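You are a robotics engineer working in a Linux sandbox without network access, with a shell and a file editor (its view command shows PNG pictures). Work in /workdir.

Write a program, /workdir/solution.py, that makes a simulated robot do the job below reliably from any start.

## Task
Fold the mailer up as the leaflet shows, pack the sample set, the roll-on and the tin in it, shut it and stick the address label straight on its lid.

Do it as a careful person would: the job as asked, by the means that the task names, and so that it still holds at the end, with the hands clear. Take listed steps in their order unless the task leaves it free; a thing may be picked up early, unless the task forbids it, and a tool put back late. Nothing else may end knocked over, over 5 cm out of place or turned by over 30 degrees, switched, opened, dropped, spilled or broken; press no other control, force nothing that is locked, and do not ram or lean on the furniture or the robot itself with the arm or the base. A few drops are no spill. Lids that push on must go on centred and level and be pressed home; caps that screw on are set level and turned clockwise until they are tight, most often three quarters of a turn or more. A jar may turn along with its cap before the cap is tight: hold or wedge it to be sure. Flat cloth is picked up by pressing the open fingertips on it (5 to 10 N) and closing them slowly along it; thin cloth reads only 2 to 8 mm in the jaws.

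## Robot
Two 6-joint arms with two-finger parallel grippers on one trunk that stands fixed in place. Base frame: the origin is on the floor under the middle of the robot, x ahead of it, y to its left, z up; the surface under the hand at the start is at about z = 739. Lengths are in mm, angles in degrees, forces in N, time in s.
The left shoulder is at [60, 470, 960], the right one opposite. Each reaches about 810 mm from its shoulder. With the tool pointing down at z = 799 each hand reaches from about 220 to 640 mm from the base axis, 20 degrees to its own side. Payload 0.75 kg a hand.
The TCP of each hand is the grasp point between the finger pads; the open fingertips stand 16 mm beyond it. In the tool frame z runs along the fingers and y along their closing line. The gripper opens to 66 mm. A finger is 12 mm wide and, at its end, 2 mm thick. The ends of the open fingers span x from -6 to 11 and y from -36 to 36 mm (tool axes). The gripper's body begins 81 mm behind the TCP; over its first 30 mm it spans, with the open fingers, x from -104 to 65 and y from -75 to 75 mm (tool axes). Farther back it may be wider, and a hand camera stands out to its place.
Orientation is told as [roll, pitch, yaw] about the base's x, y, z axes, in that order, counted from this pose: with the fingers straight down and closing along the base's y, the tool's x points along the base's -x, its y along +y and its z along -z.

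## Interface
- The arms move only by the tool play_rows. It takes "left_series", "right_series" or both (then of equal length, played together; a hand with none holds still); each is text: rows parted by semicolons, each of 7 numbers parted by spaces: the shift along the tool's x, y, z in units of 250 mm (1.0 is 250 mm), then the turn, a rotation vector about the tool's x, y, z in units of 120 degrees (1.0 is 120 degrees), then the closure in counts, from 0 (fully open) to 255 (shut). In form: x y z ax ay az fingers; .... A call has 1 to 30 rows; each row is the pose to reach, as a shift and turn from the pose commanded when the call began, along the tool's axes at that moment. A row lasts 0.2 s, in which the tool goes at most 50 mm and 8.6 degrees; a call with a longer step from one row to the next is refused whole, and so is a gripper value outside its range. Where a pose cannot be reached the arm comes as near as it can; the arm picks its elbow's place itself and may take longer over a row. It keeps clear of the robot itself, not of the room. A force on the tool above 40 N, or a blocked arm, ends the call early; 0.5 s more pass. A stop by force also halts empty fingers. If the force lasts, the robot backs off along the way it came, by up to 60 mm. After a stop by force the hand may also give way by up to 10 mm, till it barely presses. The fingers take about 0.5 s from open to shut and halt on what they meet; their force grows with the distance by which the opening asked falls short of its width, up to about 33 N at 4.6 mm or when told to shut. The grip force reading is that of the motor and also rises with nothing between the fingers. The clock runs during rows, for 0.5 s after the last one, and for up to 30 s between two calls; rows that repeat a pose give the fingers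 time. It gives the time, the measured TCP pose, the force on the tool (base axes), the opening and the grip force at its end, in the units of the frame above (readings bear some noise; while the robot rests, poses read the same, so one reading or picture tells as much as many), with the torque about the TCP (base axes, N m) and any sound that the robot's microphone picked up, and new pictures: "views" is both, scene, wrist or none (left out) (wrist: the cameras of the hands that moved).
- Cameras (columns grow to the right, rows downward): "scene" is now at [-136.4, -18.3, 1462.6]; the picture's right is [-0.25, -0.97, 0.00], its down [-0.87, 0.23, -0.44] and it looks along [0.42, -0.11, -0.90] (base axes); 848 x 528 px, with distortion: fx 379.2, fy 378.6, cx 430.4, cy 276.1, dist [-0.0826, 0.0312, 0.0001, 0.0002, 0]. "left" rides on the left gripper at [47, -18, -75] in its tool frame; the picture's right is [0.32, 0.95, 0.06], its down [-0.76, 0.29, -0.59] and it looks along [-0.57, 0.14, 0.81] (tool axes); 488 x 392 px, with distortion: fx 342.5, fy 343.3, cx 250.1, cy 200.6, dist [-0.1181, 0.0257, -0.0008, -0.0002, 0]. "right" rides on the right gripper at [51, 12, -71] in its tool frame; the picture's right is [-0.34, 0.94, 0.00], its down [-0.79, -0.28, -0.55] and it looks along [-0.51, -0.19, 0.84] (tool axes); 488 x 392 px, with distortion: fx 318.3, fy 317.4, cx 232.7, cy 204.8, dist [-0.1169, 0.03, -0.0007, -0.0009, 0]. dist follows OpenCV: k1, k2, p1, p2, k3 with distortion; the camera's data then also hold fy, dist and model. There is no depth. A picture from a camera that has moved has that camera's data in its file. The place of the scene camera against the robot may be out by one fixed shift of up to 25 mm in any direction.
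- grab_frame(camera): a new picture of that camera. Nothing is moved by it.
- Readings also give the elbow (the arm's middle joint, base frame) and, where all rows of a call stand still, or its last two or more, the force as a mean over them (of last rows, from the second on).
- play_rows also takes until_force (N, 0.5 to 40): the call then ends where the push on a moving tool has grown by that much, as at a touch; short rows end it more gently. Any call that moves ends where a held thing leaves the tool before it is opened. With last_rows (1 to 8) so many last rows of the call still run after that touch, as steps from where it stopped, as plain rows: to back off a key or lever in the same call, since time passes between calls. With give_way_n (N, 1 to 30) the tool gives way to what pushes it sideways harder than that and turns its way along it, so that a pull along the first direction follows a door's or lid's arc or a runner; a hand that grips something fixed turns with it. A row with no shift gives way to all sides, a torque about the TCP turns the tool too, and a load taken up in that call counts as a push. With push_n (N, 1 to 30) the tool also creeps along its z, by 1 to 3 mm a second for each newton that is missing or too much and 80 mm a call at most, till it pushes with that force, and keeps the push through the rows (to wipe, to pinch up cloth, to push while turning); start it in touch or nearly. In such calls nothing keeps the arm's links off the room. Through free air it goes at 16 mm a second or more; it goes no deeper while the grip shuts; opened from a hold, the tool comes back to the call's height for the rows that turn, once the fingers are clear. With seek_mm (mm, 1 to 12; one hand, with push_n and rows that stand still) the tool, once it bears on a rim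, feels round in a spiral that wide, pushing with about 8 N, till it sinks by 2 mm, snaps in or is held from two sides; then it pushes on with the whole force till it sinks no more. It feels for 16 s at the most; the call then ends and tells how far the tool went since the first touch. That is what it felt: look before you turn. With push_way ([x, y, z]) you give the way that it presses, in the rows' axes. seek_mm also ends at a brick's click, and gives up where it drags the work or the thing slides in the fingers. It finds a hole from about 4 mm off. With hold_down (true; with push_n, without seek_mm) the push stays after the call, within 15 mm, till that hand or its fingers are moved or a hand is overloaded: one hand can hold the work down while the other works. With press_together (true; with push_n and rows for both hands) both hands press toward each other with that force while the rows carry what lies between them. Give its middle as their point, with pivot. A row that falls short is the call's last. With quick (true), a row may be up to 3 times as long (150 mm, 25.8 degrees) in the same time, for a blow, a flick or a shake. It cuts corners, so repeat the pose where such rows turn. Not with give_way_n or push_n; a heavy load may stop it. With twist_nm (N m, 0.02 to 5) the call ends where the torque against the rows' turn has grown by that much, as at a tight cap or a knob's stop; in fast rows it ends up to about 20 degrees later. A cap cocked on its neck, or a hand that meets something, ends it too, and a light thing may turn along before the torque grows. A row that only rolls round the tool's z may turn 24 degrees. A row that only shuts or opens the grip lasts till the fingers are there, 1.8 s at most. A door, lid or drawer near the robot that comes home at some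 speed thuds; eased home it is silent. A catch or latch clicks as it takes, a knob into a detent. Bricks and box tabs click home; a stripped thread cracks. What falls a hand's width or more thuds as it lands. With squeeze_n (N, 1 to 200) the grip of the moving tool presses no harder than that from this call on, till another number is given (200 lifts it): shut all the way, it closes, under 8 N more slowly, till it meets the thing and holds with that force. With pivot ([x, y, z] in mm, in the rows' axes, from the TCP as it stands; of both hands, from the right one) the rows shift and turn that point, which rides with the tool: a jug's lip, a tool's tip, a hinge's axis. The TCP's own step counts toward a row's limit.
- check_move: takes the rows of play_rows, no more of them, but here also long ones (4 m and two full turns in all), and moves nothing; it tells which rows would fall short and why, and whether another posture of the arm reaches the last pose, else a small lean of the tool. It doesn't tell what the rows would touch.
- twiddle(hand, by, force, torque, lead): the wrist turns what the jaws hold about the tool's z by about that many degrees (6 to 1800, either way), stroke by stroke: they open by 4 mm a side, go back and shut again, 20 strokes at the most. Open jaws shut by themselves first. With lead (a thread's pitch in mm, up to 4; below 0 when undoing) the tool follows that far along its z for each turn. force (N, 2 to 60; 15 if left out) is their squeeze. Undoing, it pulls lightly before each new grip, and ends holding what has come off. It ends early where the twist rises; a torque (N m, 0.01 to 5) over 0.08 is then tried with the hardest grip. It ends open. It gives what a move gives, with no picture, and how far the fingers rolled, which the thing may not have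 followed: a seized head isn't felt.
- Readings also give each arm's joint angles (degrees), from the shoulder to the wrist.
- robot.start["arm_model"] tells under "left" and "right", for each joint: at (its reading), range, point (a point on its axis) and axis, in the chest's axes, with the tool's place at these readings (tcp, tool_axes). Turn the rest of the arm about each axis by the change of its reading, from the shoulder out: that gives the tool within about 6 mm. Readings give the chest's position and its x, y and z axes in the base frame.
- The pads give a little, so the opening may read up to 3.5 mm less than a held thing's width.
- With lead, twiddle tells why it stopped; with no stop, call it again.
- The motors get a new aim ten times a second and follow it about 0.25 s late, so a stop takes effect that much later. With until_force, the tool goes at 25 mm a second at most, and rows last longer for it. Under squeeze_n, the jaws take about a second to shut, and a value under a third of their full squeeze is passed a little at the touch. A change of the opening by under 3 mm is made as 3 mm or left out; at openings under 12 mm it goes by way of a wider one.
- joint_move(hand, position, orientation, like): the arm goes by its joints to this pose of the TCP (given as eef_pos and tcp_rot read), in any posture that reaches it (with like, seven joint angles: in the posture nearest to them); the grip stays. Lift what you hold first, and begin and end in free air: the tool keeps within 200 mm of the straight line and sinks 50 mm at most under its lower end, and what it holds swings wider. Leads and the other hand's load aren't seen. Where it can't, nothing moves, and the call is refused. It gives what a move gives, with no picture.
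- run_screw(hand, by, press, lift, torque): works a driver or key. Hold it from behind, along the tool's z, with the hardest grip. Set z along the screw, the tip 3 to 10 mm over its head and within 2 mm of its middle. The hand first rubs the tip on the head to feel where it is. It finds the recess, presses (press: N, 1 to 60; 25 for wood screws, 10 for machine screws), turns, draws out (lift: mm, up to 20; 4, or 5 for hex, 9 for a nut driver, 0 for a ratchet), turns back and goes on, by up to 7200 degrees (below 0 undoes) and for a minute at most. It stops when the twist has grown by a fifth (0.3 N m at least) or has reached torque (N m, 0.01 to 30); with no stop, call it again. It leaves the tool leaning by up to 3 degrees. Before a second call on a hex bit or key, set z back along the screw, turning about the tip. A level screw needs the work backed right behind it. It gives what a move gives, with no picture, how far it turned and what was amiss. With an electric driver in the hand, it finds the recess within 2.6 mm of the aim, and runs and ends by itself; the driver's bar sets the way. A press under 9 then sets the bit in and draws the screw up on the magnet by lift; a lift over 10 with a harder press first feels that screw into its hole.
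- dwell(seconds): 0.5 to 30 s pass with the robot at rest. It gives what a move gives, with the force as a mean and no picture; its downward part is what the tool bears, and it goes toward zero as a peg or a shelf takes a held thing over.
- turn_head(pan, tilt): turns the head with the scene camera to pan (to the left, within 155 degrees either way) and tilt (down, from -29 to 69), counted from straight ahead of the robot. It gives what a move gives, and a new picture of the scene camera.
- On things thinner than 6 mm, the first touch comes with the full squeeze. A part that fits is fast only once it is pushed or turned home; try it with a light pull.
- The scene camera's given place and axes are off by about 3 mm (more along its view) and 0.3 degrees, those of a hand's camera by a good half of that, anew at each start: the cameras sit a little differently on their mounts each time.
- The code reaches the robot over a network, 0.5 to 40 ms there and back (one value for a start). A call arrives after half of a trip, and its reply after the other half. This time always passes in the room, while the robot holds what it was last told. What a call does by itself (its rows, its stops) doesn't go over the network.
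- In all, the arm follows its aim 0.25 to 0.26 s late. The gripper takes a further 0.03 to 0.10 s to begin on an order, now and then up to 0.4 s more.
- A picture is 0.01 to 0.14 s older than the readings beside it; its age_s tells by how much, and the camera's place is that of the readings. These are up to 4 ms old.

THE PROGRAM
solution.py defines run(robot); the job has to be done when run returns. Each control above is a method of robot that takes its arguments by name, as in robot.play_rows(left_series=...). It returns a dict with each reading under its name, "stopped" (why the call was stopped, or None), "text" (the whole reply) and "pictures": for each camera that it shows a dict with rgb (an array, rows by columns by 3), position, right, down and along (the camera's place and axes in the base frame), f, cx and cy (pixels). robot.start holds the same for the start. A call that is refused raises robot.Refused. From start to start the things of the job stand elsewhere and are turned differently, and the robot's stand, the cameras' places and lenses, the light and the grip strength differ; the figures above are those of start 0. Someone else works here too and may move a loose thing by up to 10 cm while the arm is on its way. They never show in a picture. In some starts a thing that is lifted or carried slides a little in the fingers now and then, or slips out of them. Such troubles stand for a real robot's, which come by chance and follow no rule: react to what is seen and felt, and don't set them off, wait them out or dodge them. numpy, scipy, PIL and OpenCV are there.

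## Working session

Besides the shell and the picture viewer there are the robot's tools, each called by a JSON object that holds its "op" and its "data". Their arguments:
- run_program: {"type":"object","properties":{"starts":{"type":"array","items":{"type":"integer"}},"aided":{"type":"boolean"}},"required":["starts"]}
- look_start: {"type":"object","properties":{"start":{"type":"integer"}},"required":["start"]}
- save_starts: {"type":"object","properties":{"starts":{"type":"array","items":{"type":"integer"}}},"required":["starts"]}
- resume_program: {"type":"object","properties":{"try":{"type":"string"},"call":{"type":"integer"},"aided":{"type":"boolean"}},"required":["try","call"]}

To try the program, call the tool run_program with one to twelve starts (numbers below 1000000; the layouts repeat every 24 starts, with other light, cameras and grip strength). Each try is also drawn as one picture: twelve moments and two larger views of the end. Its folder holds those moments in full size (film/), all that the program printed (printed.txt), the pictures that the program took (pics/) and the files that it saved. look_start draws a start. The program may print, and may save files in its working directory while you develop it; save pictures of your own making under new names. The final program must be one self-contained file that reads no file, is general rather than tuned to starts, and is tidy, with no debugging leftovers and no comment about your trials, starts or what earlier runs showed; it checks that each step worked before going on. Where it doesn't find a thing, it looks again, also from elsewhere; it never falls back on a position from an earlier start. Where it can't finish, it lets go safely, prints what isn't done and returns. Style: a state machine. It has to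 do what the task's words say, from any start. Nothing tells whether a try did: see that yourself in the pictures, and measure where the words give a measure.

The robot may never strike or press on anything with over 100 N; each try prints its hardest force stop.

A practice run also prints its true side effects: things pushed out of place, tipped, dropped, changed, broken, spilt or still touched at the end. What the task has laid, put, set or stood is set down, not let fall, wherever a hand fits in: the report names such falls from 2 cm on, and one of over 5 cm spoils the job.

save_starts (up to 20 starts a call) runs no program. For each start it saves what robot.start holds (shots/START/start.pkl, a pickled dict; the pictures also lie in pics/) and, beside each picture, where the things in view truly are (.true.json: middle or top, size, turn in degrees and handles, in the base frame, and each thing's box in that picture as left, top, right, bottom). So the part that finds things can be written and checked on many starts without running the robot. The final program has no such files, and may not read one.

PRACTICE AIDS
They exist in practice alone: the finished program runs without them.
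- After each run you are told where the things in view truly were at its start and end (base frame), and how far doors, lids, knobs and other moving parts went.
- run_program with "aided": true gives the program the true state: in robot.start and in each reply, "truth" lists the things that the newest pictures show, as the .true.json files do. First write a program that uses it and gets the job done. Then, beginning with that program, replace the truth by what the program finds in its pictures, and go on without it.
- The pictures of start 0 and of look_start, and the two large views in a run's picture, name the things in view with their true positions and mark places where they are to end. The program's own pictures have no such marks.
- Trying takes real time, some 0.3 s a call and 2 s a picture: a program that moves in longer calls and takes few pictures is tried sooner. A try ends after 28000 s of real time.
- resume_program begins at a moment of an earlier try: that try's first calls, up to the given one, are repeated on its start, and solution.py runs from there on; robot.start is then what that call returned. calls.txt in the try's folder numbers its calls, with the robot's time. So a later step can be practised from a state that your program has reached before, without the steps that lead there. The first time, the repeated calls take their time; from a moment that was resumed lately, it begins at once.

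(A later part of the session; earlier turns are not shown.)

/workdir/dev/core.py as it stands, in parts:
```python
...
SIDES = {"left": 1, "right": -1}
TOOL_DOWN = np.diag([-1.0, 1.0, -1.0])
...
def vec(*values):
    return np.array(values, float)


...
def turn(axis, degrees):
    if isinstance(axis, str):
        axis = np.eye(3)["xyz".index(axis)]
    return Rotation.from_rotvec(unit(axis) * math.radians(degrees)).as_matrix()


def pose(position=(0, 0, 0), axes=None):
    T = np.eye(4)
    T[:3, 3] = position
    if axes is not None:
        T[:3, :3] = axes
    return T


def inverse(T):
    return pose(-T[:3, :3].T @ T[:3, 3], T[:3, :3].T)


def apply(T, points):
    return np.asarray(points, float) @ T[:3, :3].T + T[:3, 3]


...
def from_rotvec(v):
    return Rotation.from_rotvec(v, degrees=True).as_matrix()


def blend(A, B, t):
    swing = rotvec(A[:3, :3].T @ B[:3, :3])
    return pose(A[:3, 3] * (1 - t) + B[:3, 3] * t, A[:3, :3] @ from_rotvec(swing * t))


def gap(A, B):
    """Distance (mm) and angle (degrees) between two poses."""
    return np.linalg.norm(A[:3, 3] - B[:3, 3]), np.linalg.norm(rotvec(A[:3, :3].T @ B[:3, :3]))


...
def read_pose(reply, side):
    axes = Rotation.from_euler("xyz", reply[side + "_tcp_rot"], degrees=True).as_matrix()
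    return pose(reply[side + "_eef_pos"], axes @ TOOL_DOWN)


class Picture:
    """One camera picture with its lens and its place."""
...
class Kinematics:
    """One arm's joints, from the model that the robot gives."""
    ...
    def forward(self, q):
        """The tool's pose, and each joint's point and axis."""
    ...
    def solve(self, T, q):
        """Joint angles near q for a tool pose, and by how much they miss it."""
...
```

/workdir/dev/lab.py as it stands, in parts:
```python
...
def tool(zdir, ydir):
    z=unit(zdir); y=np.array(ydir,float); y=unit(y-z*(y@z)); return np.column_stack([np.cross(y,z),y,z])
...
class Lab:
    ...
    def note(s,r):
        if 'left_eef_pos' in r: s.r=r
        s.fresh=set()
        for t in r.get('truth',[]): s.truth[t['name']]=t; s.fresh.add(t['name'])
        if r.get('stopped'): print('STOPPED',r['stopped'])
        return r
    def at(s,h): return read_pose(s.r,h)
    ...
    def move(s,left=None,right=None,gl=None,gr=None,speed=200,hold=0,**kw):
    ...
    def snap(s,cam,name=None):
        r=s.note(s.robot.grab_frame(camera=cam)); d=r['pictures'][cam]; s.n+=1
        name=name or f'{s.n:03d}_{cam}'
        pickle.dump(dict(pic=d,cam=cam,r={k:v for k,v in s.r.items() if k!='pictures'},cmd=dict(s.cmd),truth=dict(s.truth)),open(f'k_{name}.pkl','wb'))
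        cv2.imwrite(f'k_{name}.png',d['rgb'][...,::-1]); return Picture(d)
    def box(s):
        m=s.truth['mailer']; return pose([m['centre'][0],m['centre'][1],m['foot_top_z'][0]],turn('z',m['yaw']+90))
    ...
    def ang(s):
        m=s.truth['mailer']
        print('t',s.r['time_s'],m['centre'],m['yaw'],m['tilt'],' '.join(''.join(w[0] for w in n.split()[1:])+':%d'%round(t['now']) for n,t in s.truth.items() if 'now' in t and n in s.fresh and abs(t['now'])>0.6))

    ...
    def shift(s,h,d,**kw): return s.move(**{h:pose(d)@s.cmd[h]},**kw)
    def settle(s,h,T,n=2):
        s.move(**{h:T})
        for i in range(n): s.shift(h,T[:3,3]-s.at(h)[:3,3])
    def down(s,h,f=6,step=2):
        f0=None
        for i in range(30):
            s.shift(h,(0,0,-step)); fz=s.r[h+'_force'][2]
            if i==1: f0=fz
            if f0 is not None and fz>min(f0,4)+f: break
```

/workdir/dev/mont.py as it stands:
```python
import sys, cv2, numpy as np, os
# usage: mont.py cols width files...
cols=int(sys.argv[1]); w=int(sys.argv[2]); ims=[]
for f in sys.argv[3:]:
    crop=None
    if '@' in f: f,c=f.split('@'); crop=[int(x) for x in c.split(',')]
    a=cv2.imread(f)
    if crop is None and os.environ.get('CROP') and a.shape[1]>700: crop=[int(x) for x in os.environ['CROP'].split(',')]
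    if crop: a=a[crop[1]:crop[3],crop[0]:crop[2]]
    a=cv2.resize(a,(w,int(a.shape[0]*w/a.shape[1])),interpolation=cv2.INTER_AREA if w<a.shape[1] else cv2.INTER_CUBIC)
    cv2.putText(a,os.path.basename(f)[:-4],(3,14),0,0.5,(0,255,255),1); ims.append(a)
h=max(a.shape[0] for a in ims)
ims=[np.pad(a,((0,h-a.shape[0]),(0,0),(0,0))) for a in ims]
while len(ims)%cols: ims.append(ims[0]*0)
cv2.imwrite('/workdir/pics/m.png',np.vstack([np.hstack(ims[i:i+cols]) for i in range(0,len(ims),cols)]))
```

{"op": "run_program", "data": {"starts": [0], "aided": true}}

```text
start 0: the program ran to its end; ended at 46 s after 49 calls; force stops 1, the hardest at 40 N; side effects: none; picture: runs/005_start0/film.png
truly, at the start (base frame, mm): mailer middle [309.0, -64.0, 741.0], turned -104.0 degrees; sample set middle [464.0, 198.0, 747.0], turned 57.0 degrees; mailer inside top [313.0, -65.0, 742.0], turned -104.0 degrees; roll-on middle [317.0, 266.0, 748.0], turned -45.0 degrees; tin middle [563.0, 298.0, 747.0], turned 45.0 degrees; address label middle [395.0, -345.0, 815.0], turned -109.0 degrees; mailer left inner wall middle [359.0, 141.0, 741.0], turned to 0.0 degrees (shut 90.0, open 0.0); mailer left wall top middle [350.0, 104.0, 741.0], turned to 0.0 degrees (shut 90.0, open 0.0); mailer back wall middle [401.0, -86.0, 741.0], turned to -0.0 degrees (shut 90.0, open 0.0); mailer right back ear middle [370.0, -204.0, 741.0], turned to 0.0 degrees (shut 90.0, open 0.0); mailer right outer wall middle [277.0, -194.0, 741.0], turned to -0.0 degrees (shut 90.0, open 0.0); mailer left outer wall middle [341.0, 66.0, 741.0], turned to -0.0 degrees (shut 90.0, open 0.0); mailer right wall top middle [268.0, -232.0, 741.0], turned to 0.0 degrees (shut 90.0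, open 0.0); mailer front wall middle [217.0, -41.0, 741.0], turned to 0.0 degrees (shut 90.0, open 0.0); mailer lid middle [491.0, -108.0, 741.0], turned to -0.0 degrees (shut 90.0, open 0.0); mailer left back ear middle [428.0, 32.0, 741.0], turned to 0.0 degrees (shut 90.0, open 0.0)
truly, at the end (base frame, mm): mailer middle [307.0, -94.0, 741.0], turned -105.0 degrees; sample set middle [464.0, 198.0, 747.0], turned 57.0 degrees; mailer inside top [311.0, -95.0, 742.0], turned -105.0 degrees; mailer front wall middle [216.0, -70.0, 741.0], turned to 0.0 degrees (shut 90.0, open 0.0); mailer back wall middle [398.0, -118.0, 741.0], turned to 0.0 degrees (shut 90.0, open 0.0); mailer right outer wall middle [273.0, -224.0, 741.0], turned to 0.0 degrees (shut 90.0, open 0.0); mailer right front ear middle [186.0, -188.0, 741.0], turned to 0.1 degrees (shut 90.0, open 0.0); mailer right back ear middle [366.0, -235.0, 741.0], turned to 0.0 degrees (shut 90.0, open 0.0); mailer left outer wall middle [341.0, 36.0, 741.0], turned to 0.1 degrees (shut 90.0, open 0.0); mailer right wall top middle [263.0, -261.0, 741.0], turned to -0.0 degrees (shut 90.0, open 0.0); mailer left inner wall middle [360.0, 110.0, 741.0], turned to 0.4 degrees (shut 90.0, open 0.0); mailer left back ear middle [428.0, 0.0, 741.0], turned to 0.2 degrees (shut 90.0, open 0.0); mailer left wall top middle [350.0, 73.0, 741.0], turned to 0.3 degrees (shut 90.0, open 0.0); mailer lid middle [488.0, -141.0, 741.0], turned to -0.0 degrees (shut 90.0, open 0.0); mailer right inner wall middle [254.0, -298.0, 741.0], turned to -0.0 degrees (shut 90.0, open 0.0); mailer left lid wing middle [517.0, -32.0, 741.0], turned to 0.0 degrees (shut 90.0, open 0.0)
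truly, parts that move: mailer left inner wall turns from 90 (shut) to 0 (open) degrees: 0 at the start, 0 to 6.9 on the way, 0.4 at the end; mailer left wall top turns from 90 (shut) to 0 (open) degrees: 0 at the start, 0 to 6.5 on the way, 0.3 at the end; mailer back wall turns from 90 (shut) to 0 (open) degrees: -0 at the start, -0 to -0 on the way, 0 at the end; mailer right back ear turns from 90 (shut) to 0 (open) degrees: 0 at the start, 0 to 0 on the way, 0 at the end; mailer right outer wall turns from 90 (shut) to 0 (open) degrees: -0 at the start, -0 to -0 on the way, 0 at the end; mailer left outer wall turns from 90 (shut) to 0 (open) degrees: -0 at the start, -0 to 2.4 on the way, 0.1 at the end; mailer right wall top turns from 90 (shut) to 0 (open) degrees: 0 at the start, 0 to 0 on the way, -0 at the end; mailer front wall turns from 90 (shut) to 0 (open) degrees: 0 at the start, 0 to 0 on the way, 0 at the end
```

```bash
cd /workdir; D=$(dev/last); cat $D/out.txt; CROP=250,130,620,370 python3 dev/mont.py 4 370 $D/k_*.png
```

```text
r tip [  1.7 -31.7   3.8] cmd [  0. -30.   1.] F [-0. -6. 17.]
12 l tip [ -4.7 258.5  -0.1] cmd [  2.2 252.7   7. ] F [-4.  3.  4.]
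l tip [ -4.4 255.8   0.8] cmd [  2.2 249.7   7. ] F [-5.  3.  1.]
l tip [ -4.1 252.6   1. ] cmd [  2.2 246.7   7. ] F [-5.  3.  2.]
l tip [ -4.9 250.    0.7] cmd [  2.2 243.7   7. ] F [-4.  4.  2.]
l tip [ -4.4 247.   -0. ] cmd [  2.2 240.7   7. ] F [-5.  3.  2.]
l tip [ -4.4 246.   -0.1] cmd [  2.2 237.7   7. ] F [-5.  4.  3.]
l tip [ -4.3 245.9  -0.1] cmd [  2.2 234.7   7. ] F [-8.  7.  6.]
l tip [ -4.2 245.9  -0.1] cmd [  2.2 231.7   7. ] F [-10.   8.   7.]
l tip [ -4.2 245.6   0.6] cmd [  2.2 231.7  12. ] F [-7.  7.  1.]
t 24.0 [309.0, -63.0, 741.0] -104.0 0 
l tip [ -4.3 245.8   1.5] cmd [  2.2 231.7  17. ] F [-0.  4. -3.]
t 24.7 [309.0, -63.0, 741.0] -104.0 0 
l tip [ -4.1 245.8   4. ] cmd [  2.2 231.7  22. ] F [ 1.  4. -4.]
t 25.4 [309.0, -63.0, 741.0] -104.0 0 low:2
l tip [ -4.3 245.5   9.4] cmd [  2.2 231.7  27. ] F [ 1.  4. -3.]
t 26.1 [309.0, -63.0, 741.0] -104.0 0 liw:1 lwt:1 low:2
t 26.1 [309.0, -63.0, 741.0] -104.0 0 liw:1 lwt:1 low:2
t 27.7 [310.0, -66.0, 741.0] -105.0 0 liw:7 lwt:6
STOPPED stopped in row 4 (right hand): the force on the tool passed its limit at 40 N (the readings are from after the stop); the commanded pose is now the measured one
l tip [  0.1 224.9  10.7] cmd [  0.1 224.9  10.7] F [-5.  2.  2.]
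t 28.9 [307.0, -94.0, 741.0] -105.0 0 
l tip [  5.4 153.6  41.3] cmd [  0. 150.  45.] F [ 4. -1. -2.]
t 30.9 [307.0, -94.0, 741.0] -105.0 0 
l tip [  1.3 124.1  51.4] cmd [  0. 120.  55.] F [-4.  3.  0.]
t 32.1 [307.0, -94.0, 741.0] -105.0 0 
l tip [  1.3 102.1  53.2] cmd [ 0. 98. 55.] F [-5.  3.  2.]
t 33.0 [307.0, -94.0, 741.0] -105.0 0 
t 36.8 [307.0, -94.0, 741.0] -105.0 0 
t 42.3 [307.0, -94.0, 741.0] -105.0 0 
```

View /workdir/pics/m.png

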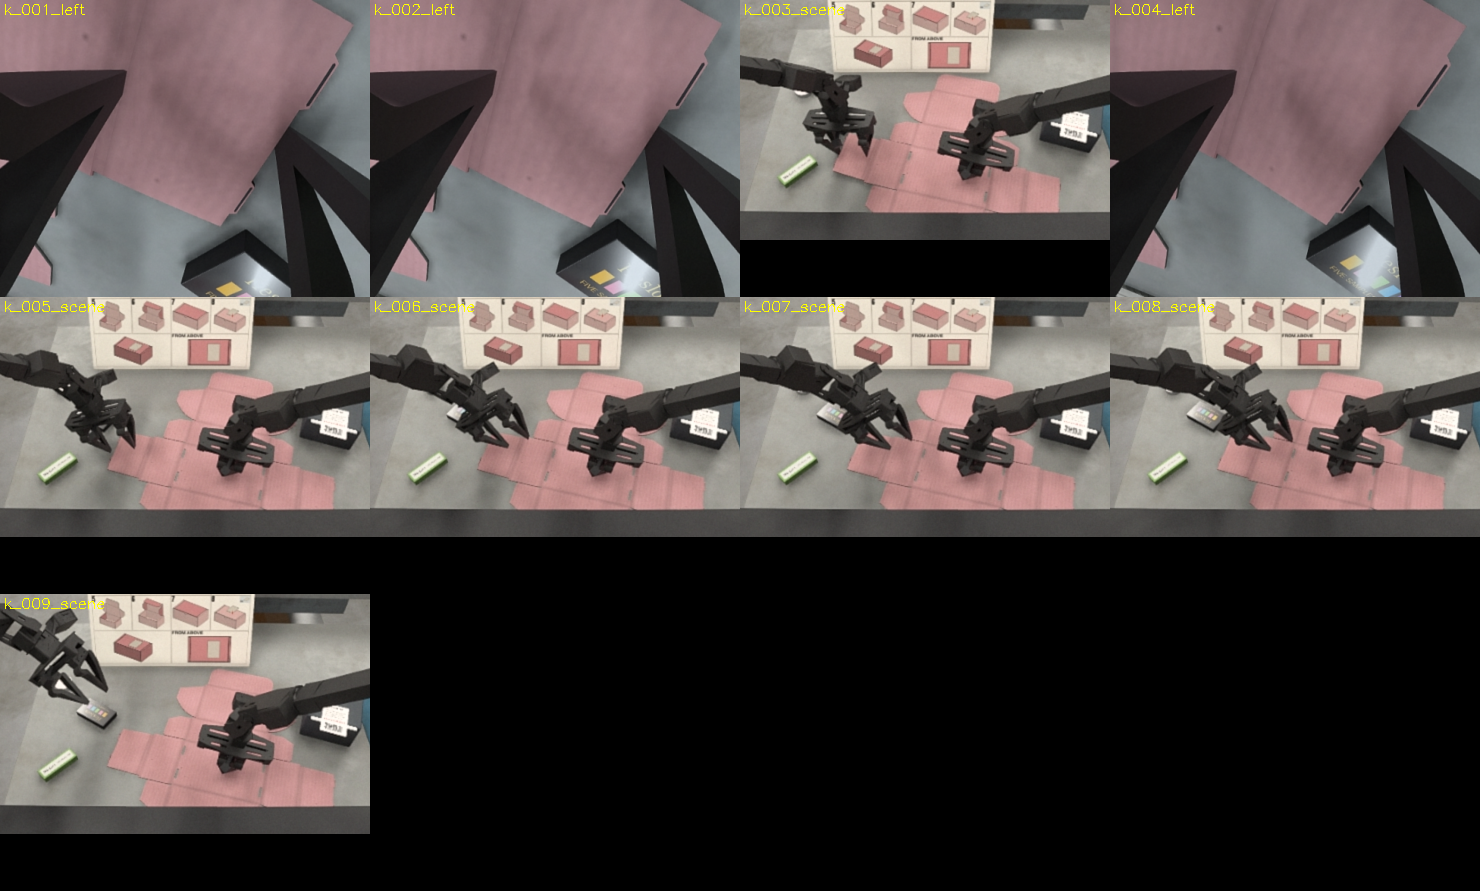

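```bash
cd /workdir/dev && cat > t4.py <<'E'
from lab import *
import glob
np.set_printoptions(suppress=True,precision=3,linewidth=200)
st=pickle.load(open('../shots/0/start.pkl','rb')); K={h:Kinematics(st,h) for h in SIDES}
def recs(f):
    with open(f,'rb') as g:
        while True:
            try: yield pickle.load(g)
            except EOFError: return
D=[]
def add(h,cmd,r):
    k=K[h]; q=np.delete(r[h+'_joint angles'],2); T=read_pose(r,h); qm,_=k.solve(T,q); qc,e=k.solve(cmd,q)
    if e>1 or gap(T,cmd)[0]>40: return
    now,P,A=k.forward(qm); J=np.vstack([np.cross(A,now[:3,3]-P).T/1000,A.T])
    tau=J.T@np.r_[r[h+'_force'],r[h+'_wrist_torque']]
    pts=[P[2],P[4],now[:3,3],apply(now,[-100,0,0])]; own=[1,2,5,5]
    G=np.array([[np.cross(A[j],p-P[j])[2]/1000*(j<=o) for p,o in zip(pts,own)] for j in range(6)])
    D.append((qc-qm,tau,G,qm-q))
for f in glob.glob('../runs/003*/k_*.pkl'):
    d=pickle.load(open(f,'rb'))
    if d['cam']!='scene': add(d['cam'],d['cmd'][d['cam']],d['r'])
for d in recs('../runs/005_start0/motion.pkl'):
    if d['r']['stopped']: break
    for h in d['rows']: add(h,d['rows'][h][-1],d['r'])
dq,tau,G,e=[np.array(x) for x in zip(*D)]
print(len(dq),abs(e).max(0))
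for j in range(6):
    A=np.column_stack([tau[:,j],G[:,j]]); x=np.linalg.solve(A.T@A+1e-4*np.eye(5),A.T@dq[:,j]); print(j,x,'res',(A@x-dq[:,j]).std().round(3),'dq',dq[:,j].min().round(2),dq[:,j].max().round(2),'tau',np.percentile(tau[:,j],[10,90]))
k=K['left']; T,P,A=k.forward(np.zeros(6)); print(T,P,A)
for a,b in list(zip(dq,tau))[::2]: print(a.round(2),b.round(2))
E
python3 t4.py
```

```text
37 [0.097 0.132 0.187 0.118 0.141 0.147]
0 [-0.731  0.     0.     0.     0.   ] res 0.231 dq -0.42 2.84 tau [-1.081  0.229]
1 [-0.261  3.736 -6.245 11.856 -5.556] res 0.438 dq -2.0 0.39 tau [-1.391  1.397]
2 [ -0.337   0.     16.487 -12.219  -0.83 ] res 0.296 dq -2.64 0.43 tau [-1.333  2.794]
3 [-0.421  0.     0.     9.719 -2.305] res 0.142 dq 0.02 1.16 tau [-0.633  0.075]
4 [-0.105  0.     0.    19.465 -4.02 ] res 0.258 dq -0.86 0.84 tau [-0.218  1.718]
5 [-4.445  0.     0.     0.394  6.287] res 0.233 dq -0.64 0.8 tau [-0.076  0.065]
[[   1.       0.001   -0.001  119.346]
 [  -0.001    1.       0.     470.031]
 [   0.001   -0.       1.    1759.998]
 [   0.       0.       0.       1.   ]] [[  59.947  469.994  912.1  ]
 [  59.947  469.994  960.2  ]
 [ 119.461  469.936 1260.206]
 [ 119.402  469.969 1460.248]
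 [ 119.431  469.959 1560.24 ]
 [ 119.396  469.986 1664.97 ]] [[ 0.  0. -1.]
 [ 0.  1.  0.]
 [ 0.  1. -0.]
 [ 0. -0. -1.]
 [ 0.  1.  0.]
 [ 0.  0. -1.]]
[-0.3  -1.85  0.05  0.35 -0.17  0.5 ] [ 0.2   0.35 -1.61  0.11 -1.24 -0.09]
[-0.42 -0.55  0.23  0.89 -0.09 -0.6 ] [ 0.29 -1.28 -1.33  0.32 -0.23  0.01]
[ 0.09 -0.14 -1.32  0.17  0.19  0.39] [-0.22  0.58  1.92 -0.18  1.28 -0.1 ]
[-0.29 -2.    0.11  0.09 -0.22  0.8 ] [-0.29 -0.88 -2.67  0.04 -1.65 -0.05]
[ 0.22 -0.55  0.18  0.34 -0.4   0.21] [-0.22 -0.94 -0.44 -0.14  0.07 -0.06]
[ 0.26 -0.56  0.27  0.22 -0.31 -0.54] [-0.31 -0.71 -0.59 -0.01 -0.15  0.05]
[ 0.29 -0.5   0.28  0.23 -0.39 -0.52] [ 0.11 -1.2  -0.94  0.08 -0.2   0.02]
[ 0.25 -0.16  0.14  0.35 -0.46 -0.56] [-0.04 -2.27 -0.99  0.06  0.02  0.03]
[ 0.23  0.39  0.09  0.38 -0.86 -0.64] [-0.85 -6.32 -1.34 -0.06  0.77  0.07]
[ 0.12 -0.26 -0.49  0.39  0.33 -0.31] [-0.17 -0.85 -0.81  0.07 -0.18  0.03]
[ 0.19 -0.47 -1.25  0.19  0.38  0.03] [ 0.08 -0.18  1.57 -0.11  1.04 -0.01]
[ 0.17 -0.35 -0.96  0.33 -0.   -0.17] [ 0.02 -0.48  2.02 -0.17  1.36  0.03]
[ 0.17 -0.49 -0.96  0.28  0.13 -0.11] [-0.46 -0.78  1.09 -0.24  0.82  0.03]
[ 0.18 -0.24 -1.16  0.24  0.39 -0.01] [-0.01  0.34  1.91 -0.16  0.99 -0.  ]
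[ 0.22 -0.35 -1.2   0.13  0.42  0.12] [ 0.26  0.4   2.06 -0.09  1.12 -0.02]
[ 0.72 -0.31 -1.29  0.5  -0.03 -0.23] [-0.73 -0.56  2.84 -0.44  1.82  0.06]
[ 0.96 -0.86 -1.33  0.63  0.2  -0.02] [-0.88  1.43  3.5  -0.63  1.59 -0.04]
[ 1.02 -1.96 -0.87  0.48  0.26  0.27] [-1.54  1.76  1.16 -0.7   0.   -0.07]
[ 2.84 -0.56 -1.56  1.16 -0.44  0.32] [-3.66  1.17  4.83 -1.68  2.4  -0.07]
```

```bash
cd /workdir && cat > dev/exp.py <<'E'
L=Lab(robot)
L.note(robot.turn_head(pan=0,tilt=55))
B=L.box(); Bv=lambda *a:B[:3,:3]@vec(*a)
L.jm('right',pose([340,-200,1000],TOOL_DOWN)); L.jm('left',pose([340,300,1000],TOOL_DOWN))
rng=np.random.default_rng(0)
for i in range(22):
    T={}
    for h,s in SIDES.items():
        while True:
            R=turn('y',rng.uniform(-30,10))@turn('x',-s*rng.uniform(0,55))@turn('z',s*rng.uniform(-90,60))@TOOL_DOWN
            T[h]=pose([rng.uniform(300,450),s*rng.uniform(120,220),rng.uniform(860,930)],R)
            q,e=L.kin[h].solve(T[h],[40,20,90,0,70,40])
            if e<1 and q[4]>20 and abs(q[5])<150 and abs(q[3])<100: break
    L.move(**T,speed=150)
    for a in (12,4):
        L.move(**{h:pose(rng.normal(size=3)*a*vec(1,1,.5))@L.cmd[h]@pose(axes=from_rotvec(rng.normal(size=3)*a/6)) for h in SIDES},speed=50)
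os.rename('motion.pkl','free.pkl')
L.move(right=pose([340,-200,1000],TOOL_DOWN),left=pose([340,300,1000],TOOL_DOWN))
def P(u,v,z,R,off=(0,0,16)): return B@pose((u,v,z),R)@pose(-vec(*off))
Rr=tool((0,.3,-1),(0,1,0))
L.move(right=P(195,-60,100,Rr),gr=255); L.move(right=P(195,-60,15,Rr)); L.down('right',12); print(L.tip('right',B))
o=(2,34,16)
def crank(a,r): return (87+r*math.cos(math.radians(a)),1.5+r*math.sin(math.radians(a)))
Rl=turn('x',-20)@TOOL_DOWN
L.move(left=P(198,160,80,Rl,o)); L.settle('left',P(198,160,8,Rl,o),1); L.down('left',4); L.shift('left',(0,0,3)); print(L.tip('left',B,o))
for i in range(12):
    L.shift('left',Bv(0,-3,0))
    if i>2 and (inverse(B)@L.at('left'))[1,3]-(inverse(B)@L.cmd['left'])[1,3]>11: break
print(L.tip('left',B,o)); L.snap('left')
c0=apply(inverse(B)@L.cmd['left'],o)
for a in (10,20,30,40,50,60):
    v,z=crank(a,61.5); Rl=turn('x',-20-a*.6)@TOOL_DOWN
    L.move(left=P(c0[0],c0[1]+v-148.5+a/20,c0[2]+z+8-a/12,Rl,o),speed=30); print(a,L.tip('left',B,o)); L.snap('left'); L.ang()
def rel():
    L.shift('left',Bv(0,60,60)); L.snap('scene'); L.ang(); L.note(robot.dwell(seconds=3)); L.ang()
rel()
Rl=turn('x',-45)@TOOL_DOWN
for A,hold in ((90,0),(120,0),(120,6),(150,0),(175,0)):
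    L.move(left=[P(198,170,80,Rl),P(198,165,12,Rl)],gl=255)
    L.move(left=[P(198,*crank(a,45),Rl)@pose() for a in range(15,A-5,15)]+[P(198,*(vec(*crank(A-8,45))+(-4,3)),Rl)],speed=80); print(A,L.tip('left',B)); L.snap('scene'); L.ang()
    if hold: L.note(robot.dwell(seconds=hold))
    L.move(left=P(198,100,90,Rl)); rel()
L.note(robot.dwell(seconds=20)); L.ang()
L.shift('right',(0,0,100))
E
```

```text
(no output)
```

{"op": "run_program", "data": {"starts": [0], "aided": true}}

```text
start 0: the program ran to its end; ended at 215 s after 150 calls; force stops 0; side effects: none; picture: runs/006_start0/film.png
truly, at the start (base frame, mm): mailer middle [309.0, -64.0, 741.0], turned -104.0 degrees; sample set middle [464.0, 198.0, 747.0], turned 57.0 degrees; mailer inside top [313.0, -65.0, 742.0], turned -104.0 degrees; roll-on middle [317.0, 266.0, 748.0], turned -45.0 degrees; tin middle [563.0, 298.0, 747.0], turned 45.0 degrees; address label middle [395.0, -345.0, 815.0], turned -109.0 degrees; mailer left inner wall middle [359.0, 141.0, 741.0], turned to 0.0 degrees (shut 90.0, open 0.0); mailer left wall top middle [350.0, 104.0, 741.0], turned to 0.0 degrees (shut 90.0, open 0.0); mailer back wall middle [401.0, -86.0, 741.0], turned to -0.0 degrees (shut 90.0, open 0.0); mailer right back ear middle [370.0, -204.0, 741.0], turned to 0.0 degrees (shut 90.0, open 0.0); mailer right outer wall middle [277.0, -194.0, 741.0], turned to -0.0 degrees (shut 90.0, open 0.0); mailer left outer wall middle [341.0, 66.0, 741.0], turned to -0.0 degrees (shut 90.0, open 0.0); mailer right wall top middle [268.0, -232.0, 741.0], turned to 0.0 degrees (shut 90.0, open 0.0); mailer front wall middle [217.0, -41.0, 741.0], turned to 0.0 degrees (shut 90.0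, open 0.0); mailer lid middle [491.0, -108.0, 741.0], turned to -0.0 degrees (shut 90.0, open 0.0); mailer left back ear middle [428.0, 32.0, 741.0], turned to 0.0 degrees (shut 90.0, open 0.0)
truly, at the end (base frame, mm): mailer middle [309.0, -63.0, 741.0], turned -104.0 degrees; sample set middle [464.0, 198.0, 747.0], turned 57.0 degrees; mailer inside top [313.0, -64.0, 742.0], turned -104.0 degrees; roll-on middle [317.0, 266.0, 748.0], turned -45.0 degrees; tin middle [563.0, 298.0, 747.0], turned 45.0 degrees; address label middle [395.0, -345.0, 815.0], turned -109.0 degrees; mailer right lid wing middle [464.0, -219.0, 741.0], turned to 0.1 degrees (shut 90.0, open 0.0); mailer lid middle [491.0, -108.0, 741.0], turned to -0.0 degrees (shut 90.0, open 0.0); mailer right back ear middle [370.0, -203.0, 741.0], turned to 0.0 degrees (shut 90.0, open 0.0); mailer tuck flap middle [578.0, -130.0, 741.0], turned to 0.0 degrees (shut 90.0, open 0.0); mailer back wall middle [401.0, -86.0, 741.0], turned to -0.0 degrees (shut 90.0, open 0.0); label feeder middle [436.0, -359.0, 777.0], turned -109.0 degrees; mailer left lid wing middle [519.0, 2.0, 741.0], turned to 0.0 degrees (shut 90.0, open 0.0); mailer left back ear middle [429.0, 32.0, 741.0], turned to 0.0 degrees (shut 90.0, open 0.0); mailer right outer wall middle [277.0, -193.0, 741.0], turned to 0.0 degrees (shut 90.0, open 0.0); mailer left inner wall middle [361.0, 142.0, 741.0], turned to 0.0 degrees (shut 90.0, open 0.0)
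truly, parts that move: mailer left inner wall turns from 90 (shut) to 0 (open) degrees: 0 at the start, 0 to 0 on the way, 0 at the end; mailer left wall top turns from 90 (shut) to 0 (open) degrees: 0 at the start, 0 to 0 on the way, -0 at the end; mailer back wall turns from 90 (shut) to 0 (open) degrees: -0 at the start, -0 to -0 on the way, -0 at the end; mailer right back ear turns from 90 (shut) to 0 (open) degrees: 0 at the start, 0 to 0 on the way, 0 at the end; mailer right outer wall turns from 90 (shut) to 0 (open) degrees: -0 at the start, -0 to -0 on the way, 0 at the end; mailer left outer wall turns from 90 (shut) to 0 (open) degrees: -0 at the start, -0 to -0 on the way, -0 at the end; mailer right wall top turns from 90 (shut) to 0 (open) degrees: 0 at the start, 0 to 0 on the way, 0 at the end; mailer front wall turns from 90 (shut) to 0 (open) degrees: 0 at the start, 0 to 0 on the way, 0 at the end
```

```bash
cd /workdir; D=$(dev/last); cat $D/out.txt; CROP=250,130,620,370 python3 dev/mont.py 4 300 $D/k_00[1-8]*.png
```

```text
r tip [193.5 -59.2   4.4] cmd [195. -60.  -1.] F [-3. -4. 15.]
EXTRA {'left hand out of reach, approached as far as the arm can': 'row 10 (row 10: joint 2 at its end (1 is at the shoulder); short by 31.0 mm and 2.0 degrees)'}
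EXTRA {'left hand out of reach, approached as far as the arm can': 'row 1 (row 1: joint 2 at its end (1 is at the shoulder); short by 31.0 mm and 0.0 degrees)'}
l tip [174.1 185.2  -0.7] cmd [220.2 134.3  -9.6] F [ 9. -4.  7.]
EXTRA {'left hand out of reach, approached as far as the arm can': 'row 1 (row 1: joint 2 at its end (1 is at the shoulder); short by 4.0 mm and 0.0 degrees)'}
l tip [174.  185.2  -0.8] cmd [220.2 122.3  -9.6] F [-6.  4.  6.]
10 l tip [164.7 171.8   1.2] cmd [220.2 121.9   9.7] F [ 1. -1. -2.]
t 129.0 [311.0, -62.0, 741.0] -104.0 0 
20 l tip [167.3 170.4  10.2] cmd [220.2 119.6  19.2] F [13. -6. -3.]
t 129.9 [311.0, -62.0, 741.0] -104.0 0 
30 l tip [167.7 166.1  19.1] cmd [220.2 115.5  28.1] F [14. -5. -3.]
t 131.0 [311.0, -62.0, 741.0] -104.0 0 
40 l tip [167.8 160.1  26.4] cmd [220.2 109.9  36.1] F [13. -5. -4.]
t 131.9 [311.0, -62.0, 741.0] -104.0 0 
50 l tip [168.5 152.8  32.7] cmd [220.2 102.8  42.8] F [11. -4. -3.]
t 132.8 [311.0, -62.0, 741.0] -104.0 0 
60 l tip [168.2 143.4  40.4] cmd [220.2  94.5  48.1] F [ 5. -2. -2.]
t 133.8 [311.0, -62.0, 741.0] -104.0 0 
t 134.9 [311.0, -62.0, 741.0] -104.0 0 
t 138.4 [311.0, -62.0, 741.0] -104.0 0 
90 l tip [145.4 141.2  43.6] cmd [198.   89.3  49.1] F [-5.  1. -2.]
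t 141.9 [311.0, -62.0, 741.0] -104.0 0 
t 143.9 [311.0, -62.0, 741.0] -104.0 0 
t 147.5 [311.0, -62.0, 741.0] -104.0 0 
120 l tip [148.9 117.5  50.5] cmd [198.   66.1  46.2] F [-9.  4.  2.]
t 151.3 [311.0, -62.0, 741.0] -104.0 0 
t 153.4 [311.0, -62.0, 741.0] -104.0 0 
t 157.0 [311.0, -62.0, 741.0] -104.0 0 
120 l tip [148.3 117.5  50. ] cmd [198.   66.1  46.2] F [-9.  4.  3.]
t 160.8 [311.0, -62.0, 741.0] -104.0 0 
t 169.4 [311.0, -62.0, 741.0] -104.0 0 
t 172.9 [311.0, -62.0, 741.0] -104.0 0 
150 l tip [149.2 100.4  36.2] cmd [198.   47.5  32.2] F [-10.   4.   1.]
t 177.2 [311.0, -62.0, 741.0] -104.0 0 
t 179.2 [311.0, -62.0, 741.0] -104.0 0 
t 182.8 [311.0, -62.0, 741.0] -104.0 0 
175 l tip [149.8  93.2  17.2] cmd [198.   39.2  14.6] F [-11.   4.   3.]
t 187.4 [311.0, -62.0, 741.0] -104.0 0 
t 189.7 [311.0, -62.0, 741.0] -104.0 0 
t 193.2 [311.0, -62.0, 741.0] -104.0 0 
t 213.7 [311.0, -62.0, 741.0] -104.0 0 
```

View /workdir/pics/m.png

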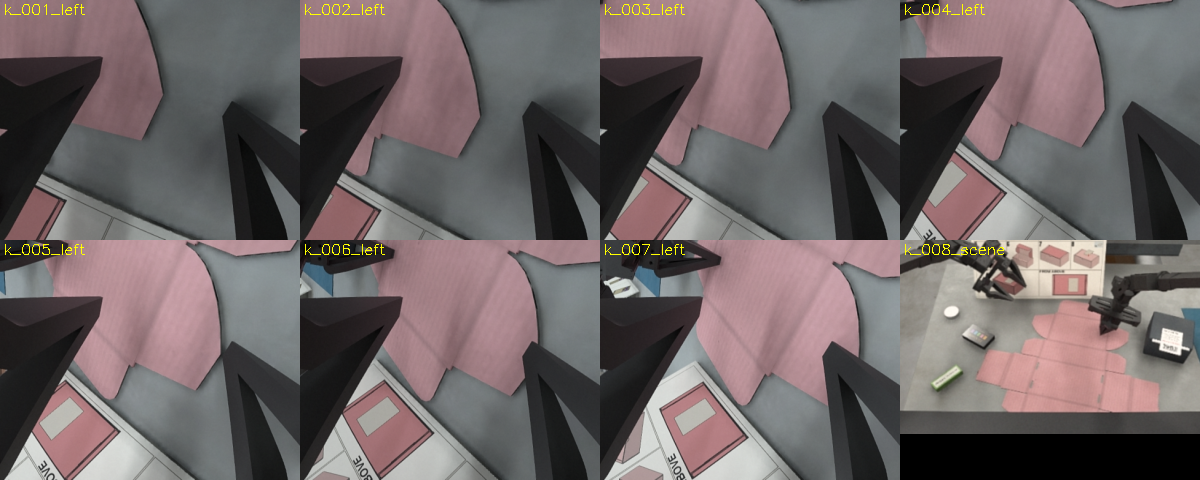

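```bash
cd /workdir/dev && cat > t4.py <<'E'
from lab import *
import glob
np.set_printoptions(suppress=True,precision=3,linewidth=200)
st=pickle.load(open('../shots/0/start.pkl','rb')); K={h:Kinematics(st,h) for h in SIDES}
def recs(f):
    with open(f,'rb') as g:
        while True:
            try: yield pickle.load(g)
            except EOFError: return
for h in SIDES:
  D=[]; k=K[h]
  for d in recs('../runs/006_start0/free.pkl'):
    r=d['r']; q=np.delete(r[h+'_joint angles'],2); T=read_pose(r,h); qm,_=k.solve(T,q)
    rows=[d['before'][h]]+d['rows'][h]
    qc,e=k.solve(rows[-1],q); qp,_=k.solve(rows[-2],q)
    now,P,A=k.forward(qm); J=np.vstack([np.cross(A,now[:3,3]-P).T/1000,A.T])
    tau=J.T@np.r_[r[h+'_force'],r[h+'_wrist_torque']]
    pts=[P[2],P[4],now[:3,3],apply(now,[-100,0,0])]; own=[1,2,5,5]
    G=np.array([[np.cross(A[j],p-P[j])[2]/1000*(j<=o) for p,o in zip(pts,own)] for j in range(6)])
    D.append((qc-qm,qc-qp,G,tau))
  dq,v,G,tau=[np.array(x) for x in zip(*D)]
  for j in range(6):
    m=abs(v[:,j])>.7
    A=np.column_stack([np.sign(v[m,j]),G[m,j],np.ones(m.sum())]); x=np.linalg.solve(A.T@A+np.diag([0,1,1,1,1,1000])*1e-4,A.T@dq[m,j]); print(j,m.sum(),x,'res',(A@x-dq[m,j]).std().round(3),'tau',np.mean(tau[m,j]*np.sign(v[m,j])).round(2))
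  if h=='left': print(np.column_stack([dq,v])[:18].round(2))
E
python3 t4.py
```

```text
0 26 [0.314 0.    0.    0.    0.    0.014] res 0.118 tau -0.22
1 30 [ 0.564  0.658  2.467  0.025 -0.972 -0.354] res 0.172 tau -0.02
2 40 [ 0.56   0.     0.73  -0.666  2.004  0.207] res 0.168 tau -1.57
3 37 [ 0.297  0.     0.     3.432 -0.973  0.03 ] res 0.257 tau 0.07
4 44 [ 0.21   0.     0.     1.905 -0.165 -0.063] res 0.188 tau 0.45
5 50 [ 0.309  0.     0.    -0.763 -0.183  0.005] res 0.284 tau -0.03
[[  0.34  -0.13  -0.15   0.17  -0.15  -0.16   0.72   1.06   0.47   1.96  -2.05  -8.4 ]
 [  0.41  -1.13   0.13  -0.38  -0.63   0.59   1.57  -1.02   1.83  -0.61  -1.61   2.07]
 [  0.01  -0.96  -0.08  -0.22  -0.27  -0.08  -0.35   0.23   0.18  -0.18  -0.99  -0.39]
 [ -0.28  -0.38   0.15   0.62  -0.09   0.2    0.09   0.5    0.86   5.37  -1.18   2.45]
 [ -0.26  -0.21  -1.05  -0.01   0.32   0.38  -1.31   0.54  -1.55  -3.12   1.18   1.7 ]
 [  0.06  -0.57  -1.11  -0.08   0.43   0.15   0.81  -0.35  -0.51  -0.97  -0.03   2.  ]
 [  0.23  -1.41  -0.14   0.07   0.2    0.18  -0.08  -0.63   0.1    0.36   0.64  -8.14]
 [  0.25  -0.36  -0.77   0.64   0.04  -0.53   0.6    0.73  -0.27   0.65   0.06  -1.3 ]
 [ -0.21  -0.9    0.02   0.67  -0.21  -0.46  -0.46  -0.57   0.84   0.91  -0.49  -0.19]
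 [  0.24  -0.25  -0.89   0.18   0.16   0.03   0.11   0.9   -0.59  -2.83   1.91   9.61]
 [  0.38  -0.35  -0.83  -0.03  -0.23   0.23   1.14   0.73  -0.01   0.1   -1.61   1.68]
 [ -0.25  -0.36  -0.29   0.48  -0.31  -0.64  -1.44   0.79   0.46   2.68  -0.75  -4.28]
 [  0.46  -1.52  -0.96  -0.29   0.3   -0.43   1.24  -0.13  -1.04  -3.57   1.52  -0.91]
 [  0.36  -0.42  -1.05   0.36   0.01  -0.23   0.06   0.46  -1.35   1.25   0.71  -0.85]
 [  0.33  -0.74  -0.69   0.04   0.12   0.29   1.06  -0.28   0.32  -0.28   0.89   1.33]
 [ -0.17  -0.4   -0.91   0.03  -0.21   0.02  -1.01   1.99  -2.2    2.25   1.1  -10.01]
 [  0.14  -0.42  -1.34   0.23   0.36  -0.16   0.16   1.54  -2.13   1.22   1.43  -2.84]
 [ -0.23  -1.84   0.17  -0.3   -0.47  -0.15  -0.25  -1.16   1.88  -0.31  -1.22  -0.39]]
0 32 [0.363 0.    0.    0.    0.    0.016] res 0.129 tau -0.25
1 23 [ 0.549 -1.398 -1.258  5.354 -1.229  0.096] res 0.166 tau -0.15
2 33 [0.496 0.    1.985 1.629 0.135 0.415] res 0.115 tau -1.43
3 47 [0.302 0.    0.    0.916 0.959 0.051] res 0.375 tau 0.12
4 36 [ 0.193  0.     0.    -0.747  1.008  0.155] res 0.125 tau 0.41
5 48 [ 0.494  0.     0.     0.561 -0.615  0.098] res 0.357 tau -0.04
```

```bash
cd /workdir && cat >> dev/lab.py <<'E'

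FRIC=vec(.32,.55,.53,.3,.2,.35); COMP=vec(.8,.2,.28,.7,1.0,5.0)
def loads(k,q):
    now,P,A=k.forward(q)
    arm=lambda p,n: np.array([np.cross(A[j],p-P[j])[2]/1000*(j<=n) for j in range(6)])
    J=np.cross(A,now[:3,3]-P)/1000
    return arm(P[4],2),arm(now[:3,3],5),J
def sag(k,q):
    w,t,J=loads(k,q)
    return w*vec(0,1.1,.9,0,0,0)+t*vec(0,1.1,.6,1.5,.8,0),J
class Lab2(Lab):
    def __init__(s,robot):
        super().__init__(robot); s.aim=dict(s.cmd); s.F={h:np.zeros(3) for h in SIDES}
    def q(s,h): return s.kin[h].solve(s.at(h),np.delete(s.r[h+'_joint angles'],2))[0]
    def jm(s,h,T,like=None): super().jm(h,T,like); s.aim[h]=T
    def go(s,left=None,right=None,speed=200,Fl=None,Fr=None,**kw):
        paths={h:(p if isinstance(p,list) else [p]) for h,p in (('left',left),('right',right)) if p is not None}
        N=max(len(p) for p in paths.values())
        for p in paths.values(): p+= [p[-1]]*(N-len(p))
        Fs={h:np.broadcast_to(np.zeros(3) if F is None else np.array(F,float),(N,3)) for h,F in (('left',Fl),('right',Fr))}
        rows={h:[] for h in paths}; last=dict(s.aim); lf=dict(s.F)
        for i in range(N):
            n=1
            for h in paths:
                d,a=gap(last[h],paths[h][i]); n=max(n,math.ceil(d/(min(speed,160)*.2)),math.ceil(a/6.5))
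            for h in paths:
                rows[h]+=[(blend(last[h],paths[h][i],(k+1)/n),lf[h]+(Fs[h][i]-lf[h])*(k+1)/n) for k in range(n)]; last[h]=paths[h][i]; lf[h]=Fs[h][i]
        out={}
        for h in rows:
            k=s.kin[h]; q=s.q(h); g,J=sag(k,q); st=np.clip((k.solve(s.cmd[h],q)[0]-g-COMP*(J@s.F[h])-q)/FRIC,-1,1); out[h]=[]; e0=COMP*(J@s.F[h])
            for T,F in rows[h]:
                q2,e=k.solve(T,q)
                if e>1: raise RuntimeError(f'reach {h} {T[:3,3]} {q2} {e}')
                g,J=sag(k,q2); e1=COMP*(J@F); st=np.clip(st+(q2-q+e1-e0)/.12,-1,1); q=q2; e0=e1
                out[h].append(k.forward(np.clip(q+g+e1+FRIC*st,k.range[:,0]+1,k.range[:,1]-1))[0])
            s.aim[h]=last[h]; s.F[h]=lf[h]
        r=s.move(**out,speed=249,**kw)
        if r['stopped']:
            for h in rows: s.aim[h]=s.at(h); s.F[h]=np.zeros(3)
        return r
    def by(s,h,d,**kw): return s.go(**{h:pose(d)@s.aim[h]},**kw)
    def tip(s,h,B,off=(0,0,16)):
        I=inverse(B); a=apply(I@s.at(h),off); return '%s tip %s err %s F %s'%(h[0],a.round(1),(a-apply(I@s.aim[h],off)).round(1),(I[:3,:3]@s.r[h+'_force']).round(0))
    def land(s,h,step=2):
        for i in range(20):
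            z=s.at(h)[2,3]; s.by(h,(0,0,-step))
            if i>0 and z-s.at(h)[2,3]<step*.35 and s.r[h+'_force'][2]>5: break
        s.aim[h]=s.aim[h].copy(); s.aim[h][2,3]=s.at(h)[2,3]
E
cat > dev/exp.py <<'E'
L=Lab2(robot)
L.note(robot.turn_head(pan=0,tilt=55))
B=L.box(); Bv=lambda *a:B[:3,:3]@vec(*a)
L.jm('right',pose([340,-330,1000],TOOL_DOWN)); L.jm('left',pose([340,300,1000],TOOL_DOWN))
def P(u,v,z,R,off=(0,0,16)): return B@pose((u,v,z),R)@pose(-vec(*off))
rng=np.random.default_rng(1)
for h,s in SIDES.items():
    X=inverse(read_pose(robot.start,h))@Picture(robot.start['pictures'][h]).T
    for i in range(14):
        while True:
            R=turn('y',rng.uniform(-30,15))@turn('x',-s*rng.uniform(0,55))@turn('z',s*rng.uniform(-100,90))@TOOL_DOWN
            T=pose(apply(B,[rng.uniform(30,110),s*rng.uniform(90,150),0]),R@X[:3,:3])@pose((0,0,-rng.uniform(190,300)))@inverse(X)
            q,e=L.kin[h].solve(T,[40,20,90,0,70,40])
            if e<1 and q[4]>25 and abs(q[5])<150 and abs(q[3])<90 and q[1]<55 and T[2,3]>820 and T[0,3]>300: break
        L.go(**{h:T}); print(L.tip(h,B)); L.snap(h,f'c{i:02d}{h}')
    L.go(**{h:pose([340,s*300,1000],TOOL_DOWN)})
Rr=tool((0,.3,-1),(0,1,0))
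L.go(right=P(95,-60,100,Rr),gr=255); L.go(right=P(95,-60,15,Rr)); L.land('right'); L.by('right',(0,0,0),Fr=(0,0,-15)); print(L.tip('right',B))
o=(2,34,16)
def crank(a,r): return (95+r*math.cos(math.radians(a)),1.5+r*math.sin(math.radians(a)))
Rl=turn('x',-20)@TOOL_DOWN
L.go(left=[P(88,160,80,Rl,o),P(88,160,8,Rl,o)]); L.land('left'); print(L.tip('left',B,o))
for i in range(12):
    L.by('left',Bv(0,-3,0),Fl=(0,0,-2)); print(L.tip('left',B,o))
    if i>2 and (inverse(B)@L.at('left'))[1,3]-(inverse(B)@L.aim['left'])[1,3]>6: break
L.snap('left')
c0=apply(inverse(B)@L.at('left'),o)
for a in (10,20,30,40,50,60):
    v,z=crank(a,55); Rl=turn('x',-20-a*.6)@TOOL_DOWN
    L.go(left=P(c0[0],c0[1]+v-150,c0[2]+z,Rl,o),Fl=Bv(0,95-v,-z)/55*5,speed=30); print(a,L.tip('left',B,o)); L.snap('left'); L.ang()
def rel():
    L.by('left',Bv(0,60,60)); L.snap('scene'); L.ang(); L.note(robot.dwell(seconds=3)); L.ang()
rel()
Rl=turn('x',-45)@TOOL_DOWN
for A,hold in ((90,0),(120,0),(120,6),(150,0),(175,0)):
    L.go(left=[P(88,170,80,Rl),P(88,165,5,Rl)],gl=255)
    L.go(left=[P(88,*crank(a,42),Rl)@pose() for a in range(8,A-5,15)]+[P(88,*(vec(*crank(A-8,42))+(-4,3)),Rl)],speed=80); print(A,L.tip('left',B)); L.snap('scene'); L.ang()
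    if hold: L.note(robot.dwell(seconds=hold))
    L.go(left=P(88,100,90,Rl)); rel()
L.note(robot.dwell(seconds=20)); L.ang()
L.by('right',(0,0,100))
E
```

```text
(no output)
```

{"op": "run_program", "data": {"starts": [0], "aided": true}}

```text
start 0: the program ran to its end; ended at 183 s after 135 calls; force stops 0; side effects: none; picture: runs/007_start0/film.png
truly, at the start (base frame, mm): mailer middle [309.0, -64.0, 741.0], turned -104.0 degrees; sample set middle [464.0, 198.0, 747.0], turned 57.0 degrees; mailer inside top [313.0, -65.0, 742.0], turned -104.0 degrees; roll-on middle [317.0, 266.0, 748.0], turned -45.0 degrees; tin middle [563.0, 298.0, 747.0], turned 45.0 degrees; address label middle [395.0, -345.0, 815.0], turned -109.0 degrees; mailer left inner wall middle [359.0, 141.0, 741.0], turned to 0.0 degrees (shut 90.0, open 0.0); mailer left wall top middle [350.0, 104.0, 741.0], turned to 0.0 degrees (shut 90.0, open 0.0); mailer back wall middle [401.0, -86.0, 741.0], turned to -0.0 degrees (shut 90.0, open 0.0); mailer right back ear middle [370.0, -204.0, 741.0], turned to 0.0 degrees (shut 90.0, open 0.0); mailer right outer wall middle [277.0, -194.0, 741.0], turned to -0.0 degrees (shut 90.0, open 0.0); mailer left outer wall middle [341.0, 66.0, 741.0], turned to -0.0 degrees (shut 90.0, open 0.0); mailer right wall top middle [268.0, -232.0, 741.0], turned to 0.0 degrees (shut 90.0, open 0.0); mailer front wall middle [217.0, -41.0, 741.0], turned to 0.0 degrees (shut 90.0, open 0.0); mailer lid middle [491.0, -108.0, 741.0], turned to -0.0 degrees (shut 90.0, open 0.0); mailer left back ear middle [428.0, 32.0, 741.0], turned to 0.0 degrees (shut 90.0, open 0.0)
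truly, at the end (base frame, mm): mailer middle [306.0, -68.0, 741.0], turned -104.0 degrees; sample set middle [465.0, 192.0, 747.0], turned 57.0 degrees; mailer inside top [310.0, -69.0, 742.0], turned -104.0 degrees; roll-on middle [317.0, 266.0, 748.0], turned -45.0 degrees; tin middle [563.0, 298.0, 747.0], turned 45.0 degrees; address label middle [395.0, -345.0, 815.0], turned -109.0 degrees; mailer right back ear middle [367.0, -208.0, 741.0], turned to 0.0 degrees (shut 90.0, open 0.0); mailer back wall middle [398.0, -91.0, 741.0], turned to -0.0 degrees (shut 90.0, open 0.0); mailer right lid wing middle [460.0, -224.0, 741.0], turned to 0.0 degrees (shut 90.0, open 0.0); mailer lid middle [488.0, -113.0, 741.0], turned to 0.0 degrees (shut 90.0, open 0.0); mailer right outer wall middle [274.0, -198.0, 741.0], turned to -0.0 degrees (shut 90.0, open 0.0); mailer left back ear middle [426.0, 27.0, 741.0], turned to 0.0 degrees (shut 90.0, open 0.0); mailer left wall top middle [348.0, 100.0, 741.0], turned to 0.0 degrees (shut 90.0, open 0.0); mailer left inner wall middle [357.0, 137.0, 741.0], turned to 0.0 degrees (shut 90.0, open 0.0); mailer right wall top middle [264.0, -236.0, 741.0], turned to -0.0 degrees (shut 90.0, open 0.0); mailer left outer wall middle [338.0, 62.0, 741.0], turned to 0.0 degrees (shut 90.0, open 0.0)
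truly, parts that move: mailer left inner wall turns from 90 (shut) to 0 (open) degrees: 0 at the start, 0 to 0 on the way, 0 at the end; mailer left wall top turns from 90 (shut) to 0 (open) degrees: 0 at the start, 0 to 0 on the way, 0 at the end; mailer back wall turns from 90 (shut) to 0 (open) degrees: -0 at the start, -0 to -0 on the way, -0 at the end; mailer right back ear turns from 90 (shut) to 0 (open) degrees: 0 at the start, 0 to 0 on the way, 0 at the end; mailer right outer wall turns from 90 (shut) to 0 (open) degrees: -0 at the start, -0 to -0 on the way, -0 at the end; mailer left outer wall turns from 90 (shut) to 0 (open) degrees: -0 at the start, -0 to -0 on the way, 0 at the end; mailer right wall top turns from 90 (shut) to 0 (open) degrees: 0 at the start, 0 to 0 on the way, -0 at the end; mailer front wall turns from 90 (shut) to 0 (open) degrees: 0 at the start, 0 to 0 on the way, 0 at the end
```

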